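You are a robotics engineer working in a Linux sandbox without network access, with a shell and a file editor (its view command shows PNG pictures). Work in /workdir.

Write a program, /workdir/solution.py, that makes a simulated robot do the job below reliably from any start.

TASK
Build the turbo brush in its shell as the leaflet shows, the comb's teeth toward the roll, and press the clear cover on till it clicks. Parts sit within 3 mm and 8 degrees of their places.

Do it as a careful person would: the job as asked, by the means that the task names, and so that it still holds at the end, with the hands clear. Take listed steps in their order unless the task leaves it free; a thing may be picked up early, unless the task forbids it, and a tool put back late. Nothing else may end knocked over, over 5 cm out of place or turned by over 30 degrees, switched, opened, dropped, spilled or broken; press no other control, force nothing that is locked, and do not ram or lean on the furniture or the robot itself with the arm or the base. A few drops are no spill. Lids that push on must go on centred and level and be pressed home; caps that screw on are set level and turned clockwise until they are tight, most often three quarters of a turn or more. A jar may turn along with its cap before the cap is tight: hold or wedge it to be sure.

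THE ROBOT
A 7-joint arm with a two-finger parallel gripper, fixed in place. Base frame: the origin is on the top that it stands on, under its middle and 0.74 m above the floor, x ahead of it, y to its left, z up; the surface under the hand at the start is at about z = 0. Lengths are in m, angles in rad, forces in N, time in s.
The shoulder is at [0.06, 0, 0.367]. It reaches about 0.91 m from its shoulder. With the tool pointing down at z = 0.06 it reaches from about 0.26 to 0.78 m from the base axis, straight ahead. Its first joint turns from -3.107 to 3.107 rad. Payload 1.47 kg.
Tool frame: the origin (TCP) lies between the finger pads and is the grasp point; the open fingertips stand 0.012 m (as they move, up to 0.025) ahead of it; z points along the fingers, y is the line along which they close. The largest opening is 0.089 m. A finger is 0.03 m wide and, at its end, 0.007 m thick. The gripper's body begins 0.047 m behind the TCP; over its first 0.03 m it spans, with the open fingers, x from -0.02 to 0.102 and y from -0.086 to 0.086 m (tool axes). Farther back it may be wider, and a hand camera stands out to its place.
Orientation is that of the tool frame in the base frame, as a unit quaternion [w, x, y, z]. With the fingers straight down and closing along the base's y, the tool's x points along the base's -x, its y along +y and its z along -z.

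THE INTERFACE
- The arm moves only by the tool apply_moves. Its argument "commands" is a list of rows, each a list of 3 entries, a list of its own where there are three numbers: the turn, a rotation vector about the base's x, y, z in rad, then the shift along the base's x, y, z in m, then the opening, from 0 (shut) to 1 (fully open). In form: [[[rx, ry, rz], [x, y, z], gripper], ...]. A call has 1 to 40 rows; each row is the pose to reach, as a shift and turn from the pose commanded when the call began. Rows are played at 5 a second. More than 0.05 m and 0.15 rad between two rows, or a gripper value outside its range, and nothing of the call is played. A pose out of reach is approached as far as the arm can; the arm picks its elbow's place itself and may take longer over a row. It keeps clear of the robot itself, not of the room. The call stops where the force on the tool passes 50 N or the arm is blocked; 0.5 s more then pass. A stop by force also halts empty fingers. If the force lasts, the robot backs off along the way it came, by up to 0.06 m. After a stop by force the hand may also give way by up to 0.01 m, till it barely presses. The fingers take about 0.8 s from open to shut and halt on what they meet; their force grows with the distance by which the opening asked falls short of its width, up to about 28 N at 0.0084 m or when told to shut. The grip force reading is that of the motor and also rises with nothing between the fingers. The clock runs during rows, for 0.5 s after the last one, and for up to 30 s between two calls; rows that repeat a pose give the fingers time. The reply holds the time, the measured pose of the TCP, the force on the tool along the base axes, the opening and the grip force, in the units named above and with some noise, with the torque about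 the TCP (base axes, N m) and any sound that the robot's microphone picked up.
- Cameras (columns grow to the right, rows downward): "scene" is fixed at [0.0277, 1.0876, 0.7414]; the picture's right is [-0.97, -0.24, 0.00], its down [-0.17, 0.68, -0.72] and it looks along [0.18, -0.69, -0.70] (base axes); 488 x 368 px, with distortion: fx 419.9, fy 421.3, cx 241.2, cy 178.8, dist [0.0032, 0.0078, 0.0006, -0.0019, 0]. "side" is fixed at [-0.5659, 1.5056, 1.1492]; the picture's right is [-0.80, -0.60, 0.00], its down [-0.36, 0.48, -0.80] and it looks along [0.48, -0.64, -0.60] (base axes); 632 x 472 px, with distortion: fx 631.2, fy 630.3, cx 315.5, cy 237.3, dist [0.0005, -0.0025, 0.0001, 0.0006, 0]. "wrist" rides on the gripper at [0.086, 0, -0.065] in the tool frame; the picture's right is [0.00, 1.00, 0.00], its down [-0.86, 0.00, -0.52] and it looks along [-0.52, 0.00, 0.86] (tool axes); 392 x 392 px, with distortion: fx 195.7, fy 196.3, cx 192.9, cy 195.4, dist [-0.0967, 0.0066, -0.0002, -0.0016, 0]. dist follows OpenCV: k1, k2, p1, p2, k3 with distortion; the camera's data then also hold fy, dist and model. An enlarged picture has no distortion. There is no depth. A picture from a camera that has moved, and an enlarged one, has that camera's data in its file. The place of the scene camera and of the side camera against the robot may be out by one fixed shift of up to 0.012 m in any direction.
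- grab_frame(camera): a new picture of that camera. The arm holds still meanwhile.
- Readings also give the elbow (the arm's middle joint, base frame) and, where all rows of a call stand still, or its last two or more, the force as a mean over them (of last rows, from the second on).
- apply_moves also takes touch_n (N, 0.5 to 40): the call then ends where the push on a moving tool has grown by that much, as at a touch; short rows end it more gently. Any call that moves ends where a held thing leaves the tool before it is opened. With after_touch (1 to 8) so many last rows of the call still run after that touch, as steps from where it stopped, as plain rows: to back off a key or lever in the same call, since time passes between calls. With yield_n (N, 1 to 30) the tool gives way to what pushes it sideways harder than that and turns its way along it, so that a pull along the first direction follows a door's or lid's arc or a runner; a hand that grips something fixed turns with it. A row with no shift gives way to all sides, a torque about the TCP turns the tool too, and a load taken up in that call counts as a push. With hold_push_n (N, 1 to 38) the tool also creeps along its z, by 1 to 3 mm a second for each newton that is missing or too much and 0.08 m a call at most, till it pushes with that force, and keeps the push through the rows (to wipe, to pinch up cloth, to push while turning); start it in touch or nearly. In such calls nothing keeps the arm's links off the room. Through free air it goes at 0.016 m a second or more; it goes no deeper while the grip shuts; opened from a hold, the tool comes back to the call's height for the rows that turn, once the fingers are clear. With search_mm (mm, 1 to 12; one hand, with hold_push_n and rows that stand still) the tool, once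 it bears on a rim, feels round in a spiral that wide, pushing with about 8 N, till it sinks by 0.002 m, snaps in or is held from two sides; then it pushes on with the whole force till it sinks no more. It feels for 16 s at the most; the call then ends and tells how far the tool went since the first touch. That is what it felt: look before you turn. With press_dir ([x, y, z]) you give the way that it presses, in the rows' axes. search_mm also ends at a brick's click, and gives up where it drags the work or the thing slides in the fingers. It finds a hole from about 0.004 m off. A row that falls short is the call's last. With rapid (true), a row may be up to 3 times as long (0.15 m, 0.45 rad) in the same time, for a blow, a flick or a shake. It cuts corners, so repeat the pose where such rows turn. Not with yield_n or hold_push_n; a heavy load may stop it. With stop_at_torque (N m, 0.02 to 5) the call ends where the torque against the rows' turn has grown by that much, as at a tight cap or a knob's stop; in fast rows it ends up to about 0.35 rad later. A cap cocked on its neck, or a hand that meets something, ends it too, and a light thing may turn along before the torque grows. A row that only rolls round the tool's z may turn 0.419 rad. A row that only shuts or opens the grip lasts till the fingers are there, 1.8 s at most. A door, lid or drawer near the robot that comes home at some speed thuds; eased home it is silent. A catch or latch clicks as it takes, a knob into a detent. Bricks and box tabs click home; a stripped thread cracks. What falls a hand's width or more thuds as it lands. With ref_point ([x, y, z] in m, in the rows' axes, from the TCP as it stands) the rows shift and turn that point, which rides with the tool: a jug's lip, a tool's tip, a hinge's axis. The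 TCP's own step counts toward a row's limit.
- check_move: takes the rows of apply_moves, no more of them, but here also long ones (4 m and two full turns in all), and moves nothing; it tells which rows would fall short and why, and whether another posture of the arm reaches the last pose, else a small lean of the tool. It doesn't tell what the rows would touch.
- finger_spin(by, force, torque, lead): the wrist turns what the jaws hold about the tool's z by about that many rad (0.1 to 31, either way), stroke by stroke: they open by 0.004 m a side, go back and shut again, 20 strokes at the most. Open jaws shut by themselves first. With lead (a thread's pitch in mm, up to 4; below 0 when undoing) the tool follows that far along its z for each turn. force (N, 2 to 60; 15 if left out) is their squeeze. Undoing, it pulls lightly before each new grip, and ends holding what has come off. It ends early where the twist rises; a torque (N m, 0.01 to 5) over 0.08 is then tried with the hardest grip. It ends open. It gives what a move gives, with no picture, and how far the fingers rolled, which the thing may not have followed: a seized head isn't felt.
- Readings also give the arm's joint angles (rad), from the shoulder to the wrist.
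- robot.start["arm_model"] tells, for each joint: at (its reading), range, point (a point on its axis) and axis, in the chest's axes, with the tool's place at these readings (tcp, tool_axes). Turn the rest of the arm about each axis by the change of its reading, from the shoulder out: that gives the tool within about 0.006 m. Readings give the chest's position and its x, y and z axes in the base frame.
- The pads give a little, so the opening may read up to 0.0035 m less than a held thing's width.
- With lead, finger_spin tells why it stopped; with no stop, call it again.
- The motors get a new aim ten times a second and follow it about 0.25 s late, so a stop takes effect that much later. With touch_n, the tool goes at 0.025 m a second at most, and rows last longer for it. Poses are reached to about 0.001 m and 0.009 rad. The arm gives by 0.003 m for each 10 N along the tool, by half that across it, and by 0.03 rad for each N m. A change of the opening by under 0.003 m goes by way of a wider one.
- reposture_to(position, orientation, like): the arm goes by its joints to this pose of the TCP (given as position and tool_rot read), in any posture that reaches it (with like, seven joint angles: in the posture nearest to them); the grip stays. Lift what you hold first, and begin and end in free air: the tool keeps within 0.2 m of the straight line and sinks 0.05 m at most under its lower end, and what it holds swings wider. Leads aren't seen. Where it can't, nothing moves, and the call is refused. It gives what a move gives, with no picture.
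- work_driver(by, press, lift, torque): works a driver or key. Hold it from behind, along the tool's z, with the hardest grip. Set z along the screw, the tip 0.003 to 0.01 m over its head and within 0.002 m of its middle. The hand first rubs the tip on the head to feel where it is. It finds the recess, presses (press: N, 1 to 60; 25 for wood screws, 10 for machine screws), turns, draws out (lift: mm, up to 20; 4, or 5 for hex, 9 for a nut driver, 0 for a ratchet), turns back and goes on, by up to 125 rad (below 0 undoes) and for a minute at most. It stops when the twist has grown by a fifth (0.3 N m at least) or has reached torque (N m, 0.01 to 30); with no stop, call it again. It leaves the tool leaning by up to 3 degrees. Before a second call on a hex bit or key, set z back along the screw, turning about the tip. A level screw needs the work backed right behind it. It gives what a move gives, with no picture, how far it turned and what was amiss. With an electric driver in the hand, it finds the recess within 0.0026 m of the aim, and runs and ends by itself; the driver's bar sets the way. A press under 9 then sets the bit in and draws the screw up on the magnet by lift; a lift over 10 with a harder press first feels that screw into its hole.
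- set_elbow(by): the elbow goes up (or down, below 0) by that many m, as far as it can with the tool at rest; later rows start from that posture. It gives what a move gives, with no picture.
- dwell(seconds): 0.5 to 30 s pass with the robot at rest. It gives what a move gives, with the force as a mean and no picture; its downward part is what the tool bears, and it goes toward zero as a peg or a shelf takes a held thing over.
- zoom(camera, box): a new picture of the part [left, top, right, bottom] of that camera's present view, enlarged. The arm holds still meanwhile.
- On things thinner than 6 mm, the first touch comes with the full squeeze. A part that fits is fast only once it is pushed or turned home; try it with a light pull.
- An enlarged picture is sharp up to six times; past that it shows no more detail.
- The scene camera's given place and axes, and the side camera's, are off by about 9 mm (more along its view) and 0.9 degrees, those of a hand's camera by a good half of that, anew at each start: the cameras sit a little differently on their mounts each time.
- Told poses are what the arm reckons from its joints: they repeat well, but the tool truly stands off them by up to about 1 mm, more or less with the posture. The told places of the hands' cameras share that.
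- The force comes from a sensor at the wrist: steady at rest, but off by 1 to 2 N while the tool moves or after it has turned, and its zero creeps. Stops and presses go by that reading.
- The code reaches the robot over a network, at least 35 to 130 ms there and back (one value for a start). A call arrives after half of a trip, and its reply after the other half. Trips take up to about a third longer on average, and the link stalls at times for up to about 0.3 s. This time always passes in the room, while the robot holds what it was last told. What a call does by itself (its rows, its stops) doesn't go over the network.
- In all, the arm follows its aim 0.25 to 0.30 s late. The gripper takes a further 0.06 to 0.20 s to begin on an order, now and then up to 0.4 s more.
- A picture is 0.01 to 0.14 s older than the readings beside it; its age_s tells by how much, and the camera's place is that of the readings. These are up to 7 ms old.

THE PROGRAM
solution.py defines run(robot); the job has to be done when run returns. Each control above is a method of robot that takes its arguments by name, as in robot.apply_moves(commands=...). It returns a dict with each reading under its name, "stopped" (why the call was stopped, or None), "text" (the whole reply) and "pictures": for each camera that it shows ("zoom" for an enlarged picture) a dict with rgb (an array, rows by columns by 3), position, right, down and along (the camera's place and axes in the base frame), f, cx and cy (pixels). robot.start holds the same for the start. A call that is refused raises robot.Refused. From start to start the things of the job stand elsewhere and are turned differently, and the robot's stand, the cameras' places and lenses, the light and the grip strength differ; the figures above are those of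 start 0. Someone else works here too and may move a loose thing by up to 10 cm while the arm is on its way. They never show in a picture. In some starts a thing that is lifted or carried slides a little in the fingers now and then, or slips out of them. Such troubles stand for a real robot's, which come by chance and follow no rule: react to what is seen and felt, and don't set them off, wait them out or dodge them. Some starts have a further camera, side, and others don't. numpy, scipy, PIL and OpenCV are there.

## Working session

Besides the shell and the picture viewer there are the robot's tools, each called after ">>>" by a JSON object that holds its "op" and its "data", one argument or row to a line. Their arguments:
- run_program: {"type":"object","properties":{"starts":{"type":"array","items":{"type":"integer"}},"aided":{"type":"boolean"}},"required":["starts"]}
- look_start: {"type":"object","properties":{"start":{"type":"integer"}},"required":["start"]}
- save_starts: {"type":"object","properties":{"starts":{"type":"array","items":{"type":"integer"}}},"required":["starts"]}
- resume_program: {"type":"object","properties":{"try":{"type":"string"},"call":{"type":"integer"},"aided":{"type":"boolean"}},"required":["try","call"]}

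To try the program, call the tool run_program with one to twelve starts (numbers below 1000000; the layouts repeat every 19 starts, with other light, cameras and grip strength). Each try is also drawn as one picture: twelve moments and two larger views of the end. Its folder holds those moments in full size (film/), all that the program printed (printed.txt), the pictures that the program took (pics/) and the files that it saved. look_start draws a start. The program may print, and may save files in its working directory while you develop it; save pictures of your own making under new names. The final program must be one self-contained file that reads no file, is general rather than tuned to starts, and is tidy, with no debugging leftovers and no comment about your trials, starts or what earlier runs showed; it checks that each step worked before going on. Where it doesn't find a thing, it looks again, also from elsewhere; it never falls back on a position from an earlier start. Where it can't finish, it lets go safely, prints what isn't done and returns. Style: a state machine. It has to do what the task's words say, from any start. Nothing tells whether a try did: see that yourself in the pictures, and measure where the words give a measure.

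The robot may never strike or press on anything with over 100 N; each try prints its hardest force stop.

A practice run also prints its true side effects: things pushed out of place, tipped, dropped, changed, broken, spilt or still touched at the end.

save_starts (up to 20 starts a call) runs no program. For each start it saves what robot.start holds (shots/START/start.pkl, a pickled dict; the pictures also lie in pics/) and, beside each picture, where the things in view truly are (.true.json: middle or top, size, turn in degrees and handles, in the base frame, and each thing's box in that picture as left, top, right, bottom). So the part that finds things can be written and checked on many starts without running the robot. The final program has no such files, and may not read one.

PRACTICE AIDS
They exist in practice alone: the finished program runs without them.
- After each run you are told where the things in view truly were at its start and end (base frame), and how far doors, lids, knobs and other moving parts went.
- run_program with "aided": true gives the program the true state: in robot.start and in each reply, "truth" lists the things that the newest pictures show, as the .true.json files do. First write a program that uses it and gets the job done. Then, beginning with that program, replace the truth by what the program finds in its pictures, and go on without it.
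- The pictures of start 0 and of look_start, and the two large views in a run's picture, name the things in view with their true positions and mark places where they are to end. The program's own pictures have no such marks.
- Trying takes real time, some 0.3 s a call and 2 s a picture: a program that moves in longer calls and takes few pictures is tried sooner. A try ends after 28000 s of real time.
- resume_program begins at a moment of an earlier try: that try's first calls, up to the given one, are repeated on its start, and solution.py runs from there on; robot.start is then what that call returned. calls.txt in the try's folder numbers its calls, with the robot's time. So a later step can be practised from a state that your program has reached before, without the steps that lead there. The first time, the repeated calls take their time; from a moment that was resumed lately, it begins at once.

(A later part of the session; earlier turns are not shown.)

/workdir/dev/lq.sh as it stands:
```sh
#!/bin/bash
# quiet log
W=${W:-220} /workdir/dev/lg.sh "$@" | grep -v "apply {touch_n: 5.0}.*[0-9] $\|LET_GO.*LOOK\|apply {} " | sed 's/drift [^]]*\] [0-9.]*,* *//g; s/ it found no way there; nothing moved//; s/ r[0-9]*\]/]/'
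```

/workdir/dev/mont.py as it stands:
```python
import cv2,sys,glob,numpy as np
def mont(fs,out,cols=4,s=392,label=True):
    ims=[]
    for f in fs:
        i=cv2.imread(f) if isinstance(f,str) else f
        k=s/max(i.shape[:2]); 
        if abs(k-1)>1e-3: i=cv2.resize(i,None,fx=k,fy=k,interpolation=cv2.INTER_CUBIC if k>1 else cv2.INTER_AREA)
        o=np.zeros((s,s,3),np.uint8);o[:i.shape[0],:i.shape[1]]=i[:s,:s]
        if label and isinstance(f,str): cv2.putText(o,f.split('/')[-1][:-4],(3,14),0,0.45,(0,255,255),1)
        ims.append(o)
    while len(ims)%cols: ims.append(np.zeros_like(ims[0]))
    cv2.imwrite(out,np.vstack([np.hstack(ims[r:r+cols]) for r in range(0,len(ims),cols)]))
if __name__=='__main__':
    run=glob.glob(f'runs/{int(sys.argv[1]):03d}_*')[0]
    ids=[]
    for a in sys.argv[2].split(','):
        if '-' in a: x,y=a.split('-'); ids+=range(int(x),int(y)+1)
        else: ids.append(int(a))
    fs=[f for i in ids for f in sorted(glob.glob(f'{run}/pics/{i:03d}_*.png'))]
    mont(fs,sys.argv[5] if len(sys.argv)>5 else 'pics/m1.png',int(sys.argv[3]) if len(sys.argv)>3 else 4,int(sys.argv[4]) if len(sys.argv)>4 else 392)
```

```bash
cd /workdir/dev; cat lg.sh; W=200 ./lq.sh 034_start207 350 1200 | grep -v "^\[[0-9 t]*\]     apply" | cut -c1-230 | head -90
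```

```text
#!/bin/bash
# lg.sh run from to
d=$(ls -d /workdir/runs/$1* | head -1); f=$d/log.txt; [ -f $f ] || f=$d/printed.txt
sed -E "s/('lik [0-9.]+', ){4,}/.. /g; s/stopped in row ([0-9]+): the force on the tool changed.*/TOUCH \1/; s/ +/ /g; s/'//g; s/ cpu [0-2]$//" $f | awk -v a=${2:-0} -v b=${3:-99999} '{if (match($0,/^\[[0-9]+/)) n=substr($0,2,RLENGTH-1)+0; if (n>=a && n<=b) print}' | cut -c1-${W:-230}
[352 t615] PICK earing block gap 8.1 [edge 0.88, edge 0.88] -> CARRY
[356 t623] CARRY earing block [hand 0.61 [ 0.1 0.2 -0.2 -0.1 0. 0. ]] -> SET_DOWN
[360 t626] apply {touch_n: 3} [ 66.21 -45.52 61.19] F [ 0.1 -0.2 -0. ] T [ 0.03 0.03 -0.01] 8.1 TOUCH 8
[361 t630] SET_DOWN earing block [hand 0.71 [ 0. 1. -0. -0.2 -0.1 -0.6], ] -> SET_DOWN
[365 t633] apply {touch_n: 3} [ 68.01 -45.22 54.09] F [ 0.3 -0.1 1.2] T [-0. 0.02 -0. ] 8.1 TOUCH 12
[367 t637] SET_DOWN earing block [hand 0.74 [ 0. 0.1 -0. 0. 0.1 -0.3], hand 0.78 [ 0. 0. -0. 0. -0. -0.2]] -> LET_GO
[376 t649] LOOK earing block [ 67.71 -45.89 12.89 0.1 0.05 -1.05] off seat [0.4 1.1] [loc 0.84] -> LOOK
[382 t658] LOOK comb [ 258.21 -105.39 9.13 -0.21 0.07 -30.9 ] off seat [261.9 30.9] [loc 0.83] -> PLAN cpu 3
[388 t658] PLAN comb cost 4.2 w 3.0 seat True grip [37.85 -0. 48.83] lean 30 30 to [ 0. -69. 13.] -> PICK cpu 20
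[397 t696] PICK comb gap 2.7 [edge 0.80, edge 0.80] -> CARRY
[400 t697] repos {} [ 37.18 -68.51 133.82] F [-0.3 -0.1 0.2] T [-0.01 -0.05 -0.01] 0.0 the held thing left the tool; the commanded pose is now the measured o 
[400 t699] !! CARRY: the arm was stopped on its way (the held thing left the tool; the commanded pose is now the measured one) [hand 0.59 [-0.1 0.6 -0.6 -0.5 -0.9 -0.2], gap 0.0 q [-1.05 -0.14 -
[402 t702] RECOVER comb -> SURVEY
[434 t721] SURVEY comb comb [223. -30. 1.] roll [-211. -50. 34.] gear [-259. 120. 33.] rbine [-213. 31. 34.] neck [-363. 179. 20.] cover [268. 66. -2.] boards [array([ 258., -105.]), array([-212
[434 t721] LOOK comb [223. -29.52 1.18 -20.56 -92.33 128.03] off seat [219.3 110.4] -> REVIEW
[445 t765] REVIEW comb [0.7 0.7]+ [0.5 1.2]+ [219.3 110.4]- [210.9 0.8]- [243.8 2. ]- [198.1 0.4]- [378.8 86.6]- [drift [-0.05 0.52 0
[451 t773] LOOK comb [222.83 -30.08 1.26 -19.52 -86.72 131.34] off seat [219. 115.] [loc 0.79] -> PLAN cpu 3
[457 t773] PLAN comb cost 5.2 w 29.6 rough seat False grip [ 40.26 -19.75 24.79] lean 20 20 to [144. 164. 1.] -> PICK cpu 6
[464 t792] apply {touch_n: 2} [179.88 -26.38 27.7 ] F [0.2 0.1 0.1] T [-0.01 -0.02 -0.01] 40.8 TOUCH 4
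[466 t795] apply {touch_n: 12} [183.29 -19.87 39.7 ] F [0.5 0.7 0.5] T [-0.01 0.05 -0.01] 6.0 TOUCH 3
[466 t796] !! PICK: the hand fell short (TOUCH 3
[468 t802] RECOVER comb -> CARRY
[472 t810] CARRY comb [hand 0.13 [-0. 0. 0. 0. 0. 0.]] -> SET_DOWN
[475 t811] apply {touch_n: 2.5} [ 99.2 162.39 39.7 ] F [ 0. -0.2 0.6] T [-0. 0.01 -0. ] 6.0 TOUCH 12
[475 t814] SET_DOWN comb [hand 0.09 [-0. 0. 0. 0. 0. 0.]] -> LET_GO
[478 t819] LOOK comb [144.25 164.47 5.32 -12.72 -91.77 138.89] off seat [259.4 113.8] -> REVIEW
[488 t832] REVIEW comb [0.7 0.4]+ [0.4 2.2]+ [259.4 113.8]- [210.9 0.8]- [243.8 2. ]- [198.1 0.4]- [378.8 86.6]- [drift [-0.23 0.3 0.
[495 t843] LOOK comb [117.96 114.22 1.48 -72.6 22.08 -28.31] off seat [232.5 81. ] [loc 0.83] -> PLAN cpu 4
[501 t843] PLAN comb cost 4.6 w 30.2 seat False grip [ -0. -20.46 20.48] lean 0 0 to [154. 144. 2.] -> PICK cpu 3
[511 t869] PICK comb gap 29.7 [edge 0.73, edge 0.73] -> CARRY
[515 t876] CARRY comb [hand 0.74 [ 0.1 0.3 0.6 -0.2 -0.3 0.1]] -> SET_DOWN
[518 t877] apply {touch_n: 2.5} [140.8 150.51 25.48] F [0. 0.1 0.2] T [-0.04 -0.04 0.01] 29.7 TOUCH 15
[518 t881] SET_DOWN comb [hand 0.73 [-0.2 0.2 0.4 0. -0.1 -0.1]] -> LET_GO
[527 t892] LOOK comb [153.59 144.3 1.58 -65.18 -42.83 55.95] off seat [259.6 96. ] [loc 0.76] -> PLAN cpu 3
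[533 t892] PLAN comb cost 4.2 w 29.4 rough seat False grip [-43.37 -21.62 -4.05] lean 16 16 to [144. 165. 2.] -> PICK cpu 4
[542 t913] !! PICK: the fingers did not close on the comb as they should [edge 0.69, edge 0.69, gap 39.9 q [-0.67 0.6 0.1 2.24 0.79 0.25 1.3 ]]
[544 t918] RECOVER comb -> LOOK
[550 t925] LOOK comb [159.64 131.06 9.19 -89.55 -63.41 48.46] off seat [251.4 119.9] [loc 0.75] -> PLAN cpu 3
[556 t925] PLAN comb cost 3.5 w 31.5 rough seat False grip [ 45.63 -17.54 -8.51] lean 0 0 to [142. 164. 9.] -> PICK cpu 4
[565 t949] !! PICK: the fingers did not close on the comb as they should [edge 0.82, edge 0.82, gap 42.3 q [-0.67 0.61 0.01 2.22 -0.02 0.3 -2.48]]
[567 t954] RECOVER comb -> LOOK
[573 t962] LOOK comb [144.31 133.24 7.88 -85.68 -60.03 51.06] off seat [244.4 116.4] [loc 0.80] -> PLAN
[579 t962] PLAN comb cost 2.7 w 30.9 rough seat False grip [ -3.43 -22.99 19.22] lean 7 7 to [142. 164. 8.] -> PICK cpu 3
[589 t984] PICK comb gap 30.3 [edge 0.76, edge 0.76] -> CARRY
[593 t991] CARRY comb [hand 0.64 [-0.4 0.3 -0.4 -0.3 -0.1 0.3]] -> SET_DOWN
[596 t992] apply {touch_n: 2.5} [136.5 150.9 27.08] F [-0.1 -0.3 0.7] T [-0. 0.02 0.01] 30.0 TOUCH 15
[596 t996] SET_DOWN comb [hand 0.66 [-0.1 0.1 0.3 -0.5 -0.1 -0.2]] -> LET_GO
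[605 t1008] LOOK comb [137.53 134.97 1.27 -74.75 6.12 -7.99] off seat [259.2 75.4] [loc 0.72] -> PLAN
[611 t1008] PLAN comb cost 3.5 w 44.5 rough seat False grip [ 34.23 -15.52 41.32] lean 0 0 to [155. 150. 1.] -> PICK
[620 t1026] !! PICK: the fingers did not close on the comb as they should [edge 0.81, edge 0.81, gap 55.5 q [-0.65 0.61 -0.01 2.23 0.01 0.3 -0.14]]
[622 t1031] RECOVER comb -> LOOK
[628 t1037] LOOK comb [113.61 118.27 1.49 -75.31 4.05 -5.55] off seat [232.3 75.6] [loc 0.83] -> PLAN
[634 t1037] PLAN comb cost 3.6 w 39.8 rough seat False grip [ 37.66 -16.34 40.59] lean 0 0 to [155. 151. 2.] -> PICK
[643 t1058] !! PICK: the fingers did not close on the comb as they should [edge 0.80, edge 0.80, gap 50.4 q [-0.65 0.56 0. 2.33 -0. 0.26 -0.12]]
[645 t1063] RECOVER comb -> LOOK
[651 t1070] LOOK comb [ 94.43 98.04 1.36 -75.3 -1.11 1.45] off seat [204.6 75.3] [loc 0.86] -> PLAN cpu 4
[657 t1070] PLAN comb cost 3.8 w 52.0 rough seat False grip [ 28.61 -14.37 41.73] lean 0 0 to [143. 135. 2.] -> PICK
[666 t1090] !! PICK: the fingers did not close on the comb as they should [edge 0.76, edge 0.76, gap 63.3 q [-0.53 0.52 -0.04 2.44 0.12 0.18 2.72]]
[668 t1095] RECOVER comb -> LOOK
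[674 t1102] LOOK comb [ 52.27 96.24 8.06 -100.31 0.2 -0.34] off seat [186.8 100.3] [loc 0.83] -> PLAN
[680 t1102] PLAN comb cost 5.4 w 34.5 rough seat False grip [ 52.94 -21.71 17.92] lean 0 0 to [142. 136. 8.] -> PICK
[689 t1117] apply {touch_n: 12} [108.52 117.59 36.81] F [ 1.81 -4.59 16.4 ] T [0.08 0.35 0.03] 10.5 TOUCH 3
[689 t1119] !! PICK: the hand fell short (TOUCH 3
[691 t1120] apply {touch_n: 15} [108.83 117.8 43.91] F [ 0.21 -3.3 8.4 ] T [-0.02 0.21 -0.03] 6.3 stopped in row 4: the force on the tool passed its limit at 50 N (the 
[691 t1121] RECOVER comb -> CARRY
[695 t1124] apply {touch_n: 5.0} [192.21 167.04 51.33] F [0. 0.1 0.5] T [-0.03 0.03 0.01] 3.3 TOUCH 8
[695 t1127] !! CARRY: the hand fell short (TOUCH 8
[697 t1131] RECOVER comb -> CARRY
[701 t1134] apply {touch_n: 5.0} [192.21 166.84 51.53] F [-0.1 0. 0.3] T [ 0.03 -0.01 -0. ] 3.3 TOUCH 8
[701 t1137] !! CARRY: the hand fell short (TOUCH 8
[703 t1141] RECOVER comb -> CARRY
[707 t1144] apply {touch_n: 5.0} [188.31 175.43 51.24] F [0.1 0.1 0.7] T [ 0.03 0.01 -0. ] 3.3 TOUCH 8
[707 t1147] CARRY comb [hand 0.23 [-0. -0. 0. 0. 0. 0.]] -> SET_DOWN
[710 t1148] apply {touch_n: 2.5} [188.11 175.13 51.24] F [-0.1 -0.1 0.8] T [-0.03 0.01 0. ] 3.3 TOUCH 3
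[710 t1150] SET_DOWN comb [hand 0.02 [-0. -0. 0. 0. 0. 0.]] -> LET_GO
[713 t1154] LOOK comb [144.42 136.81 33.4 -99.21 -16.78 13.61] off seat [258.5 101.5] -> REVIEW
[726 t1174] REVIEW comb [0.7 0.5]+ [0.5 2.7]+ [258.5 101.5]- [210.9 0.8]- [243.8 2. ]- [198.1 0.4]- [378.8 86.6]- [drift [-0.08 0.47 0
[733 t1185] LOOK comb [ 145.19 127.1 -0.16 0.07 -0.06 -132.11] off seat [242.6 132.1] [loc 0.83] -> PLAN cpu 4
[739 t1185] PLAN comb cost 4.7 w 3.0 seat True grip [35.57 0. 46.97] lean 10 10 to [ 0. -69. 13.] -> PICK cpu 10
[748 t1214] PICK comb gap 2.7 [edge 0.76, edge 0.76] -> CARRY
[751 t1215] refused reposture_to [-0.56 0.05 -0.09 2.74 -0.07 0.18 0.15] [-0.91 0.15 -0.12 2.6 -2.92 -0.55 0.33] [ 359. -226. 132.] [ 188.69 -140.58 131.65]
[753 t1217] refused reposture_to [-0.56 0.04 -0.09 2.69 -0.05 0.23 0.14] [-0.91 0.13 -0.12 2.57 -2.92 -0.58 0.33] [ 372. -234. 146.] [ 200.44 -153.41 142.68]
[755 t1218] refused reposture_to [-0.55 0.01 -0.09 2.6 -0.04 0.34 0.13] [-0.91 0.1 -0.11 2.53 -2.92 -0.61 0.33] [ 398. -249. 178.] [ 213.52 -167.44 156.68]
[757 t1222] refused reposture_to [-0.54 0.01 -0.09 2.33 -0.02 0.6 0.12] [-0.69 0.08 -0.11 2.28 -1.5 -0.15 0.31] [ 446. -285. 250.] [ 518.37 -308.89 304.26]
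[759 t1224] refused reposture_to [-0.54 0. -0.09 2.31 -0.02 0.62 0.11] [-0.69 0.07 -0.1 2.26 -1.5 -0.14 0.31] [ 450. -285. 260.] [ 524.12 -312.45 320.82]
[761 t1224] refused reposture_to [-0.53 -0.02 -0.08 2.27 -0.02 0.68 0.11] [-0.69 0.04 -0.09 2.24 -1.5 -0.12 0.3 ] [ 459. -284. 284.] [ 531.94 -318.79 346.66]
[763 t1228] apply {touch_n: 5.0} [ 79.8 -29.37 190.47] F [-0.1 0.1 0.1] T [-0.01 -0.02 0.01] 0.0 stopped in row 6: the held thing left the tool; the commanded pose is [heard: thud]
[763 t1230] !! CARRY: the hand fell short (stopped in row 6: the held thing left the tool; the commanded pose is now the measured one) [hand 0.81 [ 0.6 0.2 -0.4 0.4 -0.3 0.3], gap 0.0 q [ 0.27 -
[765 t1232] RECOVER comb -> SURVEY
[800 t1257] SURVEY comb comb [ 50. -19. 22.] roll [-211. -50. 34.] gear [-258. 120. 34.] rbine [-213. 30. 33.] neck [-361. 178. 22.] cover [268. 66. -1.] boards [array([ 256., -111.]), array([-2
```

View /workdir/runs/034_start207/film.png

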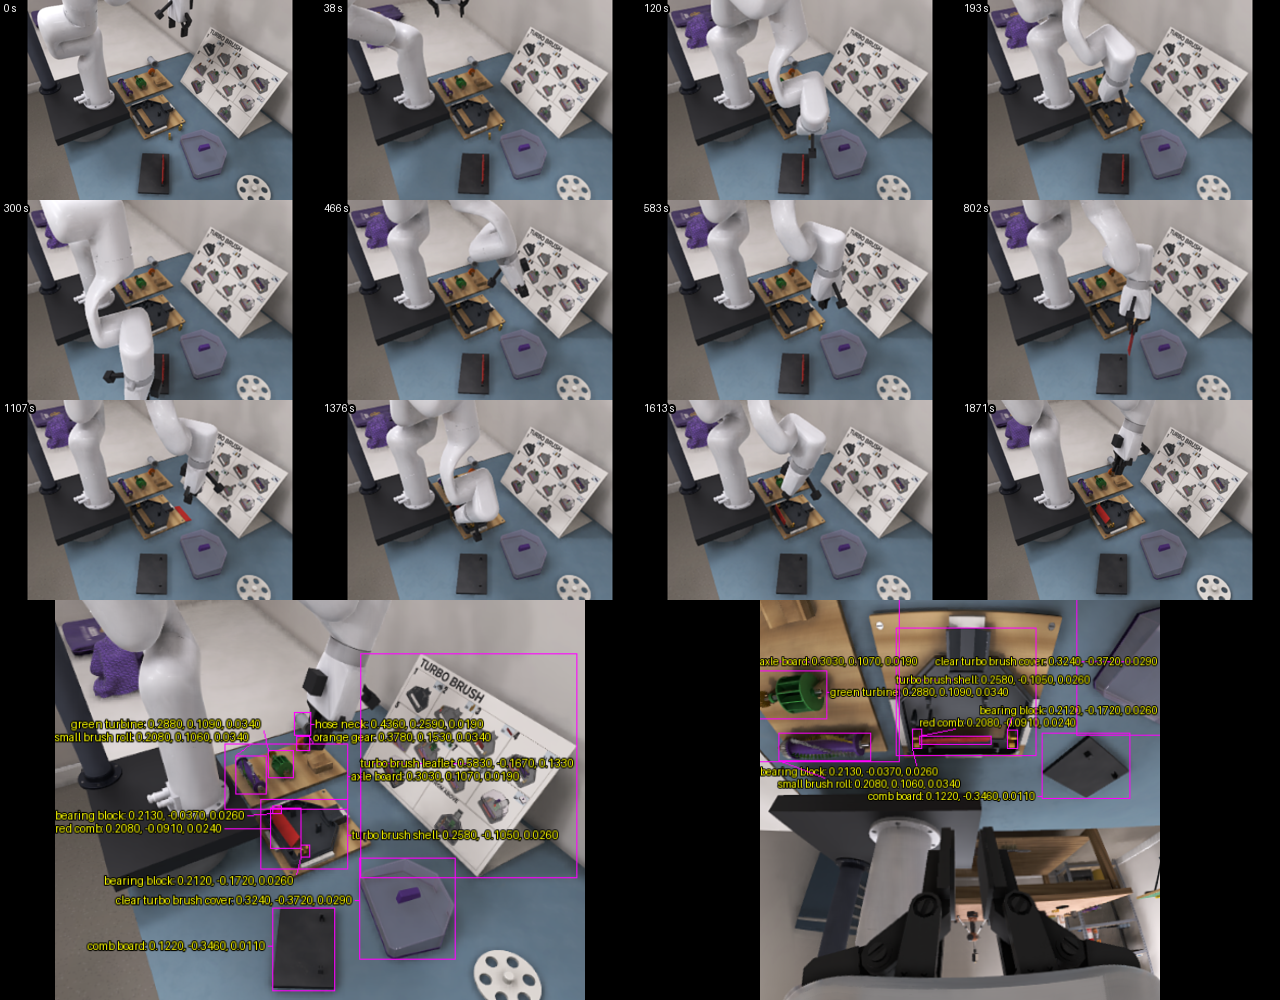

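```bash
cd /workdir/dev; W=190 ./lq.sh 034_start207 800 1200 | cut -c1-190 | head -90
```

```text
[800 t1257] SURVEY comb comb [ 50. -19. 22.] roll [-211. -50. 34.] gear [-258. 120. 34.] rbine [-213. 30. 33.] neck [-361. 178. 22.] cover [268. 66. -1.] boards [array([ 256., -111.]),
[806 t1290] LOOK comb [ 50.5 -19.21 21.71 -0.65 -10.03 0.35] off seat [69.7 10.1] [loc 0.87] -> PLAN
[812 t1290] PLAN comb cost 3.6 w 3.0 seat True grip [36.81 -0. 49.54] lean 30 40 to [ 0. -69. 13.] -> PICK cpu 14
[821 t1322] PICK comb gap 3.3 [edge 0.74, edge 0.74] -> CARRY
[825 t1328] CARRY comb [hand 0.63 [-0.2 0.8 -0.6 -0.6 -1.3 -0.2]] -> SET_DOWN
[829 t1330] apply {touch_n: 3} [ 39.53 -68.73 70.11] F [-0.1 0.1 -0.3] T [-0.01 0.01 0.02] 3.3 
[830 t1332] apply {touch_n: 2} [ 42.73 -68.93 70.11] F [-0.7 -0.3 -0.1] T [ 0.01 0.05 -0.03] 3.3 TOUCH 9
[831 t1335] apply {touch_n: 3} [ 40.43 -68.03 69.01] F [ 0.1 -0.1 0.3] T [-0. 0.01 -0.01] 3.3 TOUCH 6
[832 t1336] apply {touch_n: 3} [ 40.33 -68.13 69.11] F [-0. 0.1 -0.1] T [-0.01 0. 0.02] 3.3 TOUCH 3
[833 t1339] SET_DOWN comb [hand 0.58 [ 0. 0.5 0.1 -0.9 1.5 -0.8], ] -> SET_DOWN
[837 t1342] apply {touch_n: 3} [ 39.83 -68.63 70.11] F [-1.2 -0. 0. ] T [ 0.04 0.04 -0.03] 2.7 
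[838 t1344] apply {touch_n: 2} [ 44.43 -68.43 69.91] F [-0.9 0.1 -0.1] T [-0.02 0.01 0.01] 2.7 TOUCH 10
[839 t1346] apply {touch_n: 3} [ 39.03 -68.03 68.12] F [0.3 0. 1.3] T [-0.02 0.08 0.04] 2.7 
[840 t1349] apply {touch_n: 3} [ 40.03 -67.93 64.01] F [ 0. -0.1 0.5] T [ 0.02 0.01 -0.03] 3.3 TOUCH 5
[843 t1353] SET_DOWN comb [hand 0.73 [ 0.3 0.4 0.1 -0.6 0.6 -1.1], hand 0.72 [ 0.2 0. 0.1 0.2 0.7 -0.1]] -> SET_DOWN
[847 t1356] apply {touch_n: 3} [ 39.03 -68.43 70.12] F [0. 0. 0.1] T [-0.01 -0.02 0.01] 2.7 
[848 t1358] apply {touch_n: 2} [ 45.13 -68.32 69.71] F [ 0.1 -0.1 -0.4] T [ 0.01 0.03 -0.02] 2.7 
[849 t1361] apply {touch_n: 3} [ 40.23 -68.73 64.51] F [-0.4 0.3 0.8] T [ 0.04 0.02 -0.02] 2.7 TOUCH 6
[850 t1364] SET_DOWN comb [hand 0.73 [ 0.2 -0. -0. 0.1 1.1 -0.1], ] -> SET_DOWN
[854 t1367] apply {touch_n: 3} [ 39.33 -67.43 70.01] F [ 0.1 0.1 -0. ] T [ 0. -0.02 0. ] 2.7 
[855 t1369] apply {touch_n: 2} [ 45.73 -67.22 69.91] F [ 0.1 -0.2 -0.2] T [-0. 0.02 -0.01] 2.7 
[856 t1372] apply {touch_n: 3} [ 40.83 -67.73 64.31] F [-0.2 0.3 0.7] T [ 0.02 -0.01 -0. ] 2.7 TOUCH 6
[857 t1375] SET_DOWN comb [hand 0.73 [ 0.2 0. 0. 0.2 0.6 -0.1], ] -> SET_DOWN
[861 t1378] apply {touch_n: 3} [ 40.93 -68.33 70.61] F [ 0.2 -0.1 -0.3] T [-0. 0.03 -0. ] 2.7 
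[862 t1380] apply {touch_n: 2} [ 43.33 -68.13 70.51] F [-0.9 0.5 -0.1] T [0.02 0.02 0.01] 2.7 TOUCH 7
[863 t1382] apply {touch_n: 3} [ 37.93 -68.53 68.02] F [ 0.1 -0.2 0.1] T [ 0.03 -0.01 -0.02] 2.7 
[864 t1384] apply {touch_n: 3} [ 37.33 -68.53 64.42] F [-0.9 0.1 0.8] T [-0.01 0.02 0. ] 2.7 TOUCH 4
[865 t1387] SET_DOWN comb [hand 0.74 [ 0.1 0. 0.3 0.1 0.9 -0. ], ] -> SET_DOWN
[869 t1390] apply {touch_n: 3} [ 40.43 -67.83 69.41] F [-0.1 -0.2 -0.1] T [ 0.02 -0.02 -0.02] 2.7 
[870 t1392] apply {touch_n: 2} [ 45.93 -67.62 68.91] F [0.1 0.1 0.1] T [-0.01 -0.02 0.01] 2.7 
[871 t1395] apply {touch_n: 3} [ 41.33 -68.33 64.71] F [-0.2 -0. 0. ] T [ 0. -0.02 0.01] 2.7 TOUCH 6
[872 t1398] SET_DOWN comb [hand 0.74 [ 0.1 0. -0.4 0.2 -0. -0.1], ] -> SET_DOWN
[876 t1401] apply {touch_n: 3} [ 39.93 -67.53 69.61] F [-0.1 0.1 -0.1] T [-0.01 -0.01 0.02] 2.7 
[877 t1403] apply {touch_n: 2} [ 45.43 -68.02 69.21] F [ 0.1 -0.1 -0.1] T [ 0.02 0.01 -0.01] 2.7 
[878 t1405] apply {touch_n: 3} [ 41.33 -67.73 64.41] F [-0.2 0. 0.8] T [ 0.01 -0.02 -0.02] 2.7 TOUCH 6
[879 t1409] SET_DOWN comb [hand 0.74 [ 0.1 0. 0.2 0.1 0.1 -0. ], ] -> SET_DOWN
[883 t1411] apply {touch_n: 3} [ 40.33 -66.73 70.21] F [ 0.1 0. -0.1] T [0. 0. 0.01] 2.7 
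[884 t1413] apply {touch_n: 2} [ 46.33 -67.62 70.11] F [-0. -0. -0.2] T [-0.01 0.01 -0.01] 2.7 
[885 t1416] apply {touch_n: 3} [ 41.23 -67.83 64.71] F [-0.4 -0.1 0.7] T [ 0.03 0.01 -0.02] 3.3 TOUCH 6
[886 t1420] SET_DOWN comb [hand 0.73 [ 0. 0. 0.2 0.1 0.1 -0.1], ] -> SET_DOWN
[890 t1422] apply {touch_n: 3} [ 40.73 -68.03 69.91] F [0. 0.1 0.1] T [-0.01 -0.02 0.01] 2.7 
[891 t1424] apply {touch_n: 2} [ 44.13 -68.03 69.71] F [-0.8 0.2 -0.2] T [ 0.05 0.07 -0.03] 2.7 TOUCH 9
[892 t1427] apply {touch_n: 3} [ 38.73 -69.23 67.12] F [-1.4 0.6 0.3] T [ 0.03 0.02 -0. ] 2.7 
[893 t1429] apply {touch_n: 3} [ 38.33 -69.13 64.52] F [-1.2 0.7 1.3] T [-0.01 0.03 0.03] 2.7 TOUCH 4
[894 t1432] SET_DOWN comb [hand 0.73 [ 0.1 -0. -0.1 0.1 1.2 -0. ], ] -> SET_DOWN
[898 t1435] apply {touch_n: 3} [ 41.53 -68.43 68.51] F [-0. 0.3 -0.5] T [-0.02 0.04 0.04] 2.7 
[899 t1437] apply {touch_n: 2} [ 47.83 -68.42 68.31] F [-0.3 0.3 0. ] T [ 0.04 -0.01 -0.03] 2.7 
[900 t1439] apply {touch_n: 3} [ 44.83 -68.33 64.81] F [-0.1 0.2 0.8] T [-0. 0.03 0.01] 2.7 TOUCH 4
[901 t1443] SET_DOWN comb [hand 0.69 [-0.3 0. -1. -0.1 1.3 0.1], ] -> SET_DOWN
[905 t1445] apply {touch_n: 3} [ 38.03 -68.73 68.22] F [-0.1 -0. -0.3] T [-0. 0.01 -0. ] 2.7 
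[906 t1448] apply {touch_n: 2} [ 44.23 -68.33 67.81] F [-0.1 -0. 0.1] T [-0.01 -0.03 0. ] 2.7 
[907 t1450] apply {touch_n: 3} [ 41.23 -68.63 64.91] F [-0.4 0.1 0.7] T [ 0.01 0.03 -0.01] 2.7 TOUCH 4
[907 t1452] !! SET_DOWN: the comb does not go in [hand 0.68 [-0.3 -0. -0.8 0. 0.8 -0.1], gap 2.7 q [-1.04 0.48 -0.12 2.5 0.44 1.07 0.04]]
[909 t1456] RECOVER comb -> CARRY
[913 t1461] CARRY comb [hand 0.69 [-0.1 -0. -0.3 0. 0.4 -0.1]] -> SET_DOWN
[917 t1464] apply {touch_n: 3} [ 39.43 -68.23 66.91] F [ 0.1 0.3 -0.1] T [-0.01 0. 0.03] 2.7 
[918 t1466] apply {touch_n: 2} [ 45.33 -68.83 66.91] F [-0.2 -0. -0.2] T [-0. -0.01 -0.01] 2.7 
[919 t1469] apply {touch_n: 3} [ 42.93 -68.73 64.81] F [0.2 0. 0.4] T [-0. 0.02 0.01] 3.3 TOUCH 4
[920 t1472] SET_DOWN comb [hand 0.69 [ 0. 0. -0.1 0.1 0.2 -0.1], ] -> SET_DOWN
[924 t1475] apply {touch_n: 3} [ 39.93 -67.83 66.91] F [-0.1 0.1 -0.1] T [-0.02 -0.01 0.02] 2.7 
[925 t1477] apply {touch_n: 2} [ 45.43 -68.03 67.21] F [ 0.2 0. -0.1] T [0. 0. 0.] 2.7 
[926 t1479] apply {touch_n: 3} [ 43.53 -67.83 64.81] F [0.4 0.1 0.2] T [-0.01 0.01 0.01] 2.7 TOUCH 4
[927 t1482] SET_DOWN comb [hand 0.69 [ 0. 0. 0. 0.1 0.1 -0.1], ] -> SET_DOWN
[931 t1485] apply {touch_n: 3} [ 38.83 -67.83 67.32] F [-0.1 0.1 -0.4] T [-0.01 0.02 0. ] 2.7 
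[932 t1487] apply {touch_n: 2} [ 44.93 -68.73 67.21] F [0.1 0.1 0.2] T [-0.01 -0.04 0.01] 2.7 
[933 t1490] apply {touch_n: 3} [ 42.03 -68.23 64.81] F [-0.1 -0.1 0.4] T [ 0.05 0.03 -0.05] 3.3 TOUCH 4
[934 t1493] SET_DOWN comb [hand 0.69 [ 0.1 0. -0. 0.1 0. -0. ], ] -> SET_DOWN
[938 t1496] apply {touch_n: 3} [ 40.23 -67.13 66.91] F [ 0.1 -0.2 -0. ] T [ 0.02 -0.02 -0.02] 2.7 
[939 t1498] apply {touch_n: 2} [ 46.03 -68.03 66.81] F [-0.2 0.3 -0.2] T [-0.02 -0.02 0.03] 2.7 
[940 t1500] apply {touch_n: 3} [ 44.43 -67.53 64.91] F [-0.2 0. 0.9] T [ 0.05 0.05 -0.04] 2.7 TOUCH 4
[941 t1503] SET_DOWN comb [hand 0.74 [ 0.1 -0. 0. 0. 0.6 0.1], ] -> SET_DOWN
[945 t1506] apply {touch_n: 3} [ 39.73 -67.93 66.81] F [-0. 0.1 -0.1] T [-0.01 -0. 0.01] 2.7 
[946 t1508] apply {touch_n: 2} [ 45.33 -68.83 66.91] F [-0.4 0.3 -0.3] T [ 0.02 0.06 -0.01] 2.7 
[947 t1510] apply {touch_n: 3} [ 43.93 -68.43 64.71] F [0.1 0.1 0.9] T [0.01 0.03 0.01] 2.7 TOUCH 3
[948 t1513] SET_DOWN comb [hand 0.76 [-0.1 0. -0.4 -0.2 -0.3 0.1], ] -> SET_DOWN
[952 t1516] apply {touch_n: 3} [ 40.43 -68.63 66.91] F [ 0.1 0.1 -0. ] T [0. 0.01 0.02] 2.7 
[953 t1518] apply {touch_n: 2} [ 46.03 -68.83 67.11] F [-0.6 0.1 0.1] T [ 0.01 -0.02 -0.02] 2.7 
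[954 t1520] apply {touch_n: 3} [ 44.03 -68.53 64.81] F [-0.2 0.2 0.6] T [ 0.01 -0.01 0.01] 2.7 TOUCH 4
[955 t1524] SET_DOWN comb [hand 0.67 [-0. -0. 0.1 -0. 0.3 -0. ], ] -> SET_DOWN
[959 t1526] apply {touch_n: 3} [ 39.63 -68.23 66.71] F [-0.1 0.2 -0.1] T [-0.02 -0.01 0.04] 2.7 
[960 t1528] apply {touch_n: 2} [ 44.93 -68.73 66.51] F [-0.3 -0. -0.2] T [-0.01 -0.02 -0.01] 2.7 
[961 t1531] apply {touch_n: 3} [ 43.03 -68.73 64.81] F [-0.2 0.5 1. ] T [0.01 0.05 0.03] 2.7 TOUCH 4
[962 t1534] SET_DOWN comb [hand 0.78 [-0.1 -0. -0.2 -0. -0.3 0.1], ] -> SET_DOWN
[966 t1536] apply {touch_n: 3} [ 39.63 -66.53 66.21] F [-0.1 0.2 0.1] T [-0.02 -0.03 0.04] 2.7 
[967 t1538] apply {touch_n: 2} [ 44.93 -67.33 66.11] F [-1.1 -0.4 0.1] T [-0.03 0.06 0. ] 2.7 
[968 t1541] apply {touch_n: 3} [ 44.83 -67.03 65.11] F [-0.1 -0.2 0.4] T [ 0.02 -0.01 -0.01] 3.3 TOUCH 3
[969 t1544] SET_DOWN comb [hand 0.77 [ 0. 0. 0.1 -0. -0.2 -0. ], ] -> SET_DOWN
[973 t1546] apply {touch_n: 3} [ 40.63 -68.83 67.01] F [-0.2 -0.1 0.1] T [ 0.01 -0.05 -0.02] 2.7 
[974 t1548] apply {touch_n: 2} [ 46.33 -68.43 67.01] F [-0.6 0.2 0. ] T [ 0.04 0.04 -0.02] 2.7 
[975 t1551] apply {touch_n: 3} [ 43.73 -68.73 64.91] F [0. 0.1 1.1] T [-0.01 0.01 0.01] 2.7 TOUCH 4
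```

```bash
cd /workdir/dev; cat ov.py; ls /workdir/runs/034_start207/film; python ov.py 034_start207 820-880 4 390; W=170 ./lq.sh 034_start207 976 1200 | grep -v "apply\|SET_DOWN comb.*SET_DOWN" | head -30
```

```text
import sys,glob
sys.path.insert(0,'/workdir/dev')
from mont import mont
d=glob.glob(f'/workdir/runs/{sys.argv[1]}*')[0]; fs=[]
for a in sys.argv[2].split(','):
    x,y=(a.split('-')*2)[:2]
    fs+=[f for f in sorted(glob.glob(d+'/o*.jpg'),key=lambda f:int(f.split('/')[-1].split('_')[1])) if int(x)<=int(f.split('/')[-1][1:].split('_')[0])<=int(y)]
mont(fs[:24],'/workdir/pics/m1.png',int(sys.argv[3]) if len(sys.argv)>3 else 4,int(sys.argv[4]) if len(sys.argv)>4 else 392); print(len(fs))
00_0s.png
01_38s.png
02_120s.png
03_193s.png
04_300s.png
05_466s.png
06_583s.png
07_802s.png
08_1107s.png
09_1376s.png
10_1613s.png
11_1871s.png
9
[978 t1555] !! SET_DOWN: the comb has slipped out [hand 0.32 [0. 0. 0. 0. 0. 0.], gap 0.0 q [-1.1 0.44 -0.09 2.49 0.39 1.12 0.08]]
[982 t1562] RECOVER comb -> SURVEY
[1014 t1586] SURVEY comb comb [ -5. -68. 21.] roll [-211. -50. 34.] gear [-258. 120. 34.] rbine [-213. 30. 34.] neck [-362. 176. 26.] cover [267. 66. -1.] boards [a
[1022 t1620] LOOK comb [ -5.51 -67.73 20.77 -6.39 8.44 -1.13] off seat [ 8.5 10.6] [loc 0.80] -> PLAN
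[1028 t1620] PLAN comb cost 4.7 w 3.0 seat True grip [45.19 0. 45.4 ] lean 29 20 to [ 0. -69. 13.] -> PICK cpu 9
[1039 t1649] PICK comb gap 2.7 [edge 0.80, edge 0.80] -> CARRY
[1043 t1655] CARRY comb [hand 0.53 [-0.1 0.7 -1. -0.5 -6.1 -1.4]] -> SET_DOWN
[1120 t1758] !! SET_DOWN: the comb does not go in [hand 0.53 [-0.1 0. -0.3 0.2 0.2 -0. ], gap 2.7 q [-0.75 0.08 -0.1 2.98 0.47 0.33 0.
[1122 t1763] RECOVER comb -> CARRY
[1126 t1770] CARRY comb [hand 0.74 [ 1.2 0.4 3.5 0.7 40.2 -1.8]] -> SET_DOWN
[1134 t1780] SET_DOWN comb [hand 0.61 [ 0.1 0.1 0.3 0.1 -0.6 -0.3], hand 0.41 [ 0.1 -0. 2.8 -0.2 0.1 -0.1]] -> LET_GO
[1152 t1812] LOOK comb [ -13.48 -33.46 23.19 -3.01 143.62 -107.74] off seat [26.1 73.8] [loc 0.60, drif
[1152 t1812] !! PLAN: there is no way to grip the comb [gap 14.1 q [-0.36 -0.18 0.06 2.75 3.01 -0.6 1.9 ]]
[1152 t1812] RECOVER comb -> LOOK
[1167 t1856] LOOK comb [ -5.37 -70.84 31.95 -83.01 -0.84 1.91] off seat [13.3 83. ] [loc 0.47, drift [-0
[1167 t1856] PLAN comb -> PARK
[1168 t1871] PARK comb -> DONE
[1168 t1871] !! Not in place: comb, brush roll, gear, turbine, hose neck, cover 
```

View /workdir/pics/m1.png

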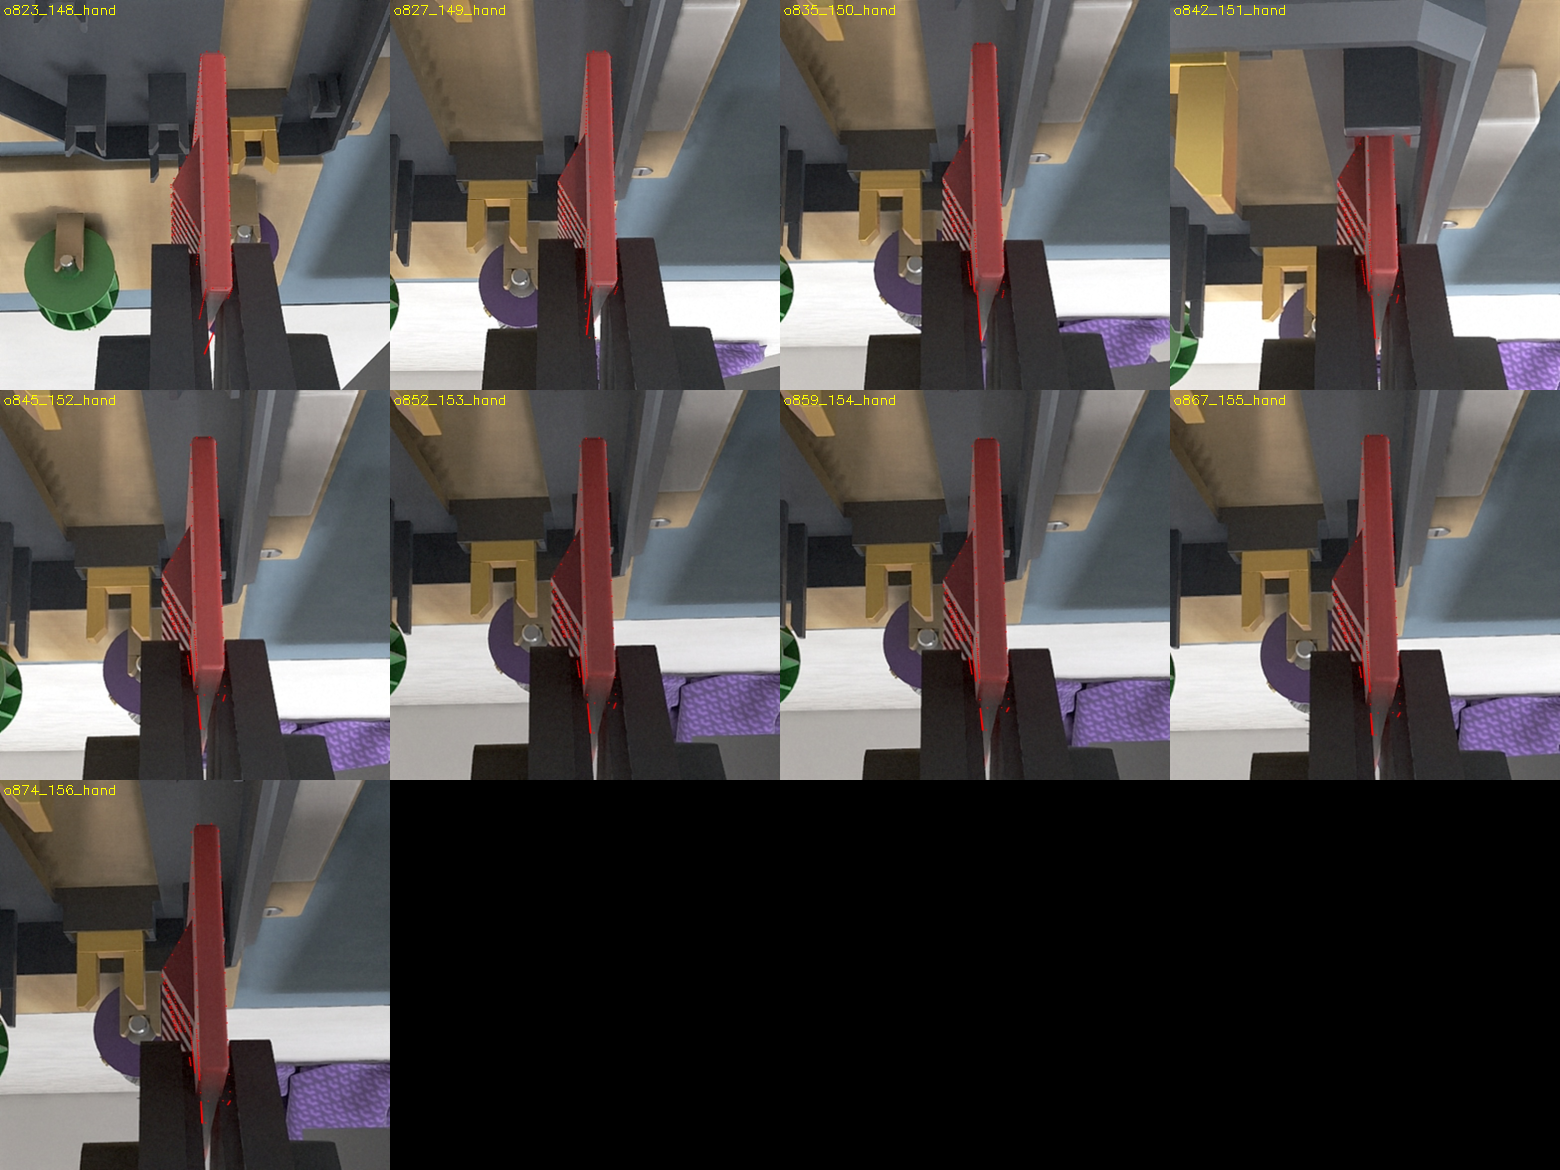

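```bash
cd /workdir/dev; W=200 ./lq.sh 034_start205 140 250 | cut -c1-200; echo; W=170 ./lq.sh 034_start206 100 480 | grep -v "apply\|SET_DOWN\|CARRY.*SET" | cut -c1-170; python ov.py 034_start207 1136-1168 4 390
```

```text
[144 t200] LOOK earing block [ 67.48 -45.85 12.97 -1.47 -0.75 -179.57] off seat [0.5 1.1] [loc 0.83] -> LOOK
[150 t208] LOOK comb [ 225.68 -124.66 9.81 0.09 -0.12 -15.75] off seat [233. 15.8] [loc 0.82] -> PLAN
[156 t208] PLAN comb cost 0.5 w 3.0 seat True grip [-0. 0. 47.29] lean 0 0 to [ -0. -69. 13.] -> PICK
[165 t227] PICK comb gap 3.0 [edge 0.85, edge 0.85] -> CARRY
[167 t228] !! CARRY: the comb cannot be set down there as it is held [hand 0.75 [ 0.4 0.6 0.9 0.1 -0.2 -0.1], gap 3.0 q [-1.39 0.25 -0.01 2.37 0.01 0.52 -2.7 ]]
[169 t230] RECOVER comb -> CARRY
[171 t231] !! CARRY: the comb cannot be set down there as it is held [hand 0.75 [-0. 0.1 0.1 0.1 -0. -0. ], gap 3.0 q [-1.39 0.25 -0.01 2.37 0.01 0.52 -2.7 ]]
[173 t233] RECOVER comb -> CARRY
[175 t234] !! CARRY: the comb cannot be set down there as it is held [hand 0.75 [-0. 0. -0. 0.1 0. -0. ], gap 3.0 q [-1.39 0.25 -0.01 2.37 0.01 0.52 -2.7 ]]
[177 t237] RECOVER comb -> CARRY
[181 t244] CARRY comb [hand 0.74 [ 0. -0. 0. 0. -0. -0.]] -> SET_DOWN
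[184 t245] apply {touch_n: 2.5} [269.24 197.86 48.75] F [0.1 0.1 0.3] T [-0. 0.02 0.01] 3.0 TOUCH 13
[184 t249] SET_DOWN comb [hand 0.79 [-0.2 -0. 0.4 0. -0.4 0. ]] -> LET_GO
[187 t253] LOOK comb [269.42 198.37 0.1 -0.23 -0.04 -20.57] off seat [380.2 20.6] -> REVIEW
[197 t267] REVIEW comb [0.7 0.8]+ [0.8 0.7]+ [380.2 20.6]- [207.9 1.8]- [238.2 2.5]- [195.5 1.6]- [364.1 20.8]- [drift [-0.2 0.08 0.
[204 t277] LOOK comb [268.45 198.36 0.21 0.12 -0.22 -20.74] off seat [379.4 20.7] [loc 0.73] -> PLAN
[210 t277] PLAN comb cost 0.5 w 3.0 seat True grip [-0. 0. 47.29] lean 0 0 to [ -0. -69. 13.] -> PICK
[219 t293] PICK comb gap 3.0 [edge 0.81, edge 0.81] -> CARRY
[223 t299] CARRY comb [hand 0.71 [-0.3 0.6 0.4 0.2 -0.1 -0.2]] -> SET_DOWN
[227 t302] apply {touch_n: 3} [ 3.83 -68.74 73.57] F [ 0.1 -0. 0. ] T [-0.01 0.01 -0. ] 3.0 
[228 t304] apply {touch_n: 2} [ 6.23 -69.04 73.37] F [-1. -0.2 -0.2] T [0.03 0.06 0. ] 3.0 TOUCH 7
[229 t306] apply {touch_n: 3} [ 1.13 -68.84 67.57] F [-0.2 0.1 -0.2] T [-0.01 -0.02 -0. ] 3.0 
[230 t308] apply {touch_n: 3} [ 0.94 -68.64 60.97] F [-0.3 -0.1 0.1] T [ 0.02 -0.04 0. ] 3.0 TOUCH 5
[232 t311] SET_DOWN comb [hand 0.76 [ 0.1 -0. -0.3 -0. -0.1 0.1], hand 0.75 [ 0.1 0. -0.1 -0.2 -0.1 0.1]] -> LET_GO
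[241 t321] LOOK comb [ -0.11 -69.33 12.71 -0.56 0.02 -0.23] off seat [0.4 0.6] [loc 0.81] -> LOOK cpu 3
[249 t335] LOOK brush roll [-207.09 -58.17 34.52 -0. -0.1 1.8 ] off seat [207.5 1.8] [loc 0.70] -> PLAN

[103 t133] LOOK earing block [-67.58 -45.85 12.97 0.15 -0.12 0.26] off seat [0.3 0.3] [loc 0.86] -> LOO
[109 t141] LOOK earing block [ 134.59 -72.48 9.65 0.25 -0.22 -143.03] off seat [72.3 37. ] [loc 0.89] -> PLAN
[115 t141] PLAN earing block cost 0.4 w 8.0 seat True grip [-0. -0. 41.37] lean 0 0 to [ 67. -46. 13.] -> PICK
[124 t160] !! PICK: the hand fell short (stopped in row 5: the held thing left the tool; the commanded pose is now the measured one) [edge 0.84, edge 0.84, gap 0.0 q
[126 t162] RECOVER earing block -> SURVEY
[158 t186] SURVEY earing block block [128. -78. 5.] comb [206. -5. 8.] roll [-259. -122. 34.] gear [-301. 49. 33.] rbine [-259. -42. 33.] neck [ 10. 166. 19.] cover 
[158 t186] LOOK earing block [ 128.11 -78.09 4.76 114.58 21.47 -116.07] off seat [64.7 91.3] -> REVIEW
[167 t217] REVIEW earing block [0.5 0.6]+ [64.7 91.3]- [216.6 2.6]- [269.5 0.8]- [253.6 1.8]- [248.2 1.2]- [95.6 98.7]- [drift [-0.09 
[173 t225] LOOK earing block [ 127.7 -77.7 3.79 115.41 22.38 -115.4 ] off seat [64.6 92.1] [loc 0.85] -> PLAN
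[179 t225] PLAN earing block cost 5.6 w 16.0 seat False grip [-26.31 -0. 16.6 ] lean 30 30 to [ -89. -201. 4.] -> PICK cpu 12
[188 t253] PICK earing block gap 16.0 [edge 0.84, edge 0.84] -> CARRY
[204 t276] LOOK earing block [ -88.97 -201.17 3.59 35.72 84.88 -35.54] off seat [221.7 98.7] [loc 0.84] -> PLAN
[210 t276] PLAN earing block cost 5.9 w 16.0 seat False grip [22.99 0. 34.31] lean 60 30 to [ -80. -210. 0.] -> PICK cpu 4
[222 t302] PICK earing block gap 16.0 [edge 0.81, edge 0.81] -> CARRY
[241 t329] LOOK earing block [ -79.68 -209.49 -0.43 0.04 0.17 -135.6 ] off seat [220.3 44.4] [loc 0.86] -> PLAN
[247 t329] PLAN earing block cost 0.3 w 8.0 seat True grip [-0. -0. 41.37] lean 0 0 to [ 67. -46. 13.] -> PICK
[256 t345] PICK earing block gap 8.2 [edge 0.84, edge 0.84] -> CARRY
[259 t346] repos {} [ 67.04 -46.94 125.69] F [-1.7 -0.7 -2.5] T [ 0.11 -0.25 -0.01] 0.0 the held thing left the tool; the commanded pose is now the measured o 
[259 t351] !! CARRY: the arm was stopped on its way (the held thing left the tool; the commanded pose is now the measured one) [hand 0.69 [-0.2 -0. -0.3 -0. -0.1 0. 
[261 t354] RECOVER earing block -> SURVEY
[293 t376] SURVEY earing block block [35. 26. 13.] comb [207. -5. 14.] roll [-259. -123. 33.] gear [-302. 48. 33.] rbine [-259. -42. 33.] neck [ 9. 166. 19.] cover [
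[299 t413] LOOK earing block [ 34.59 26.69 12.98 -0.32 -0.04 155.3 ] off seat [79.7 24.7] [loc 0.86] ->
[305 t413] PLAN earing block cost 0.8 w 8.0 seat True grip [-0. -6. 42.37] lean 0 0 to [ 67. -46. 13.] -> PICK
[314 t429] PICK earing block gap 8.2 [edge 0.88, edge 0.88] -> CARRY
[333 t453] LOOK earing block [ 67.81 -46.22 12.96 0.73 0.03 179.77] off seat [0.6 0.5] [loc 0.84] -> LOOK
[333 t453] LOOK comb [207.33 -4.78 13.69 -1.25 -0.23 1.06] off seat [217. 1.7] -> REVIEW
[342 t467] REVIEW comb [0.5 0.4]+ [0.7 0.4]+ [217. 1.7]- [270.3 1. ]- [253.8 1.4]- [248.9 1.1]- [95.1 98.9]- [drift [ 0.53 -0.31 0.21]
[348 t475] LOOK comb [207.23 -5.21 9.94 -0.14 -0.03 1.09] off seat [216.8 1.1] [loc 0.84] -> PLAN cpu 3
[354 t475] PLAN comb cost 0.2 w 3.0 seat True grip [-0. 0. 47.29] lean 0 0 to [ 0. -69. 13.] -> PICK
[363 t493] !! PICK: the hand fell short (stopped in row 5: the held thing left the tool; the commanded pose is now the measured one) [edge 0.86, edge 0.86, gap 0.0 q
[366 t496] RECOVER comb -> SURVEY
[398 t518] SURVEY comb comb [206. -6. 6.] roll [-259. -122. 35.] gear [-302. 49. 34.] rbine [-259. -42. 34.] neck [ 9. 166. 19.] cover [214. 128. -1.] boards [array(
[398 t518] LOOK comb [205.88 -5.63 6.45 0.24 -0.06 0.96] off seat [215.4 1. ] -> REVIEW
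[407 t559] REVIEW comb [0.5 0.5]+ [0.7 0.3]+ [215.4 1. ]- [269.7 0.7]- [253.9 1.9]- [248.4 0.9]- [95.4 98.8]- [drift [ 0.27 -0.37 0.29
[413 t567] LOOK comb [207.26 -4.96 10. -0.16 -0.01 1.04] off seat [216.9 1.1] [loc 0.83] -> PLAN cpu 3
[419 t567] PLAN comb cost 0.2 w 3.0 seat True grip [-0. 0. 47.29] lean 0 0 to [ 0. -69. 13.] -> PICK
[428 t586] PICK comb gap 2.7 [edge 0.85, edge 0.85] -> CARRY
[450 t616] LOOK comb [ -0.73 -68.74 13.2 -0.01 0.1 -0.04] off seat [0.8 0.1] [loc 0.80] -> LOOK cpu 3
[456 t628] LOOK brush roll [-258.89 -122.16 33.96 0.12 -0.12 -0.94] off seat [269.9 0.9] [loc 0.73] -> PLAN cpu 3
[462 t628] PLAN brush roll cost 2.1 w 32.0 seat True grip [-0. 0. 22.15] lean 0 40 to [ 0. -46. 35.] -> PICK cpu 17
[471 t664] PICK brush roll gap 32.0 [edge 0.75, edge 0.75] -> CARRY
12
```

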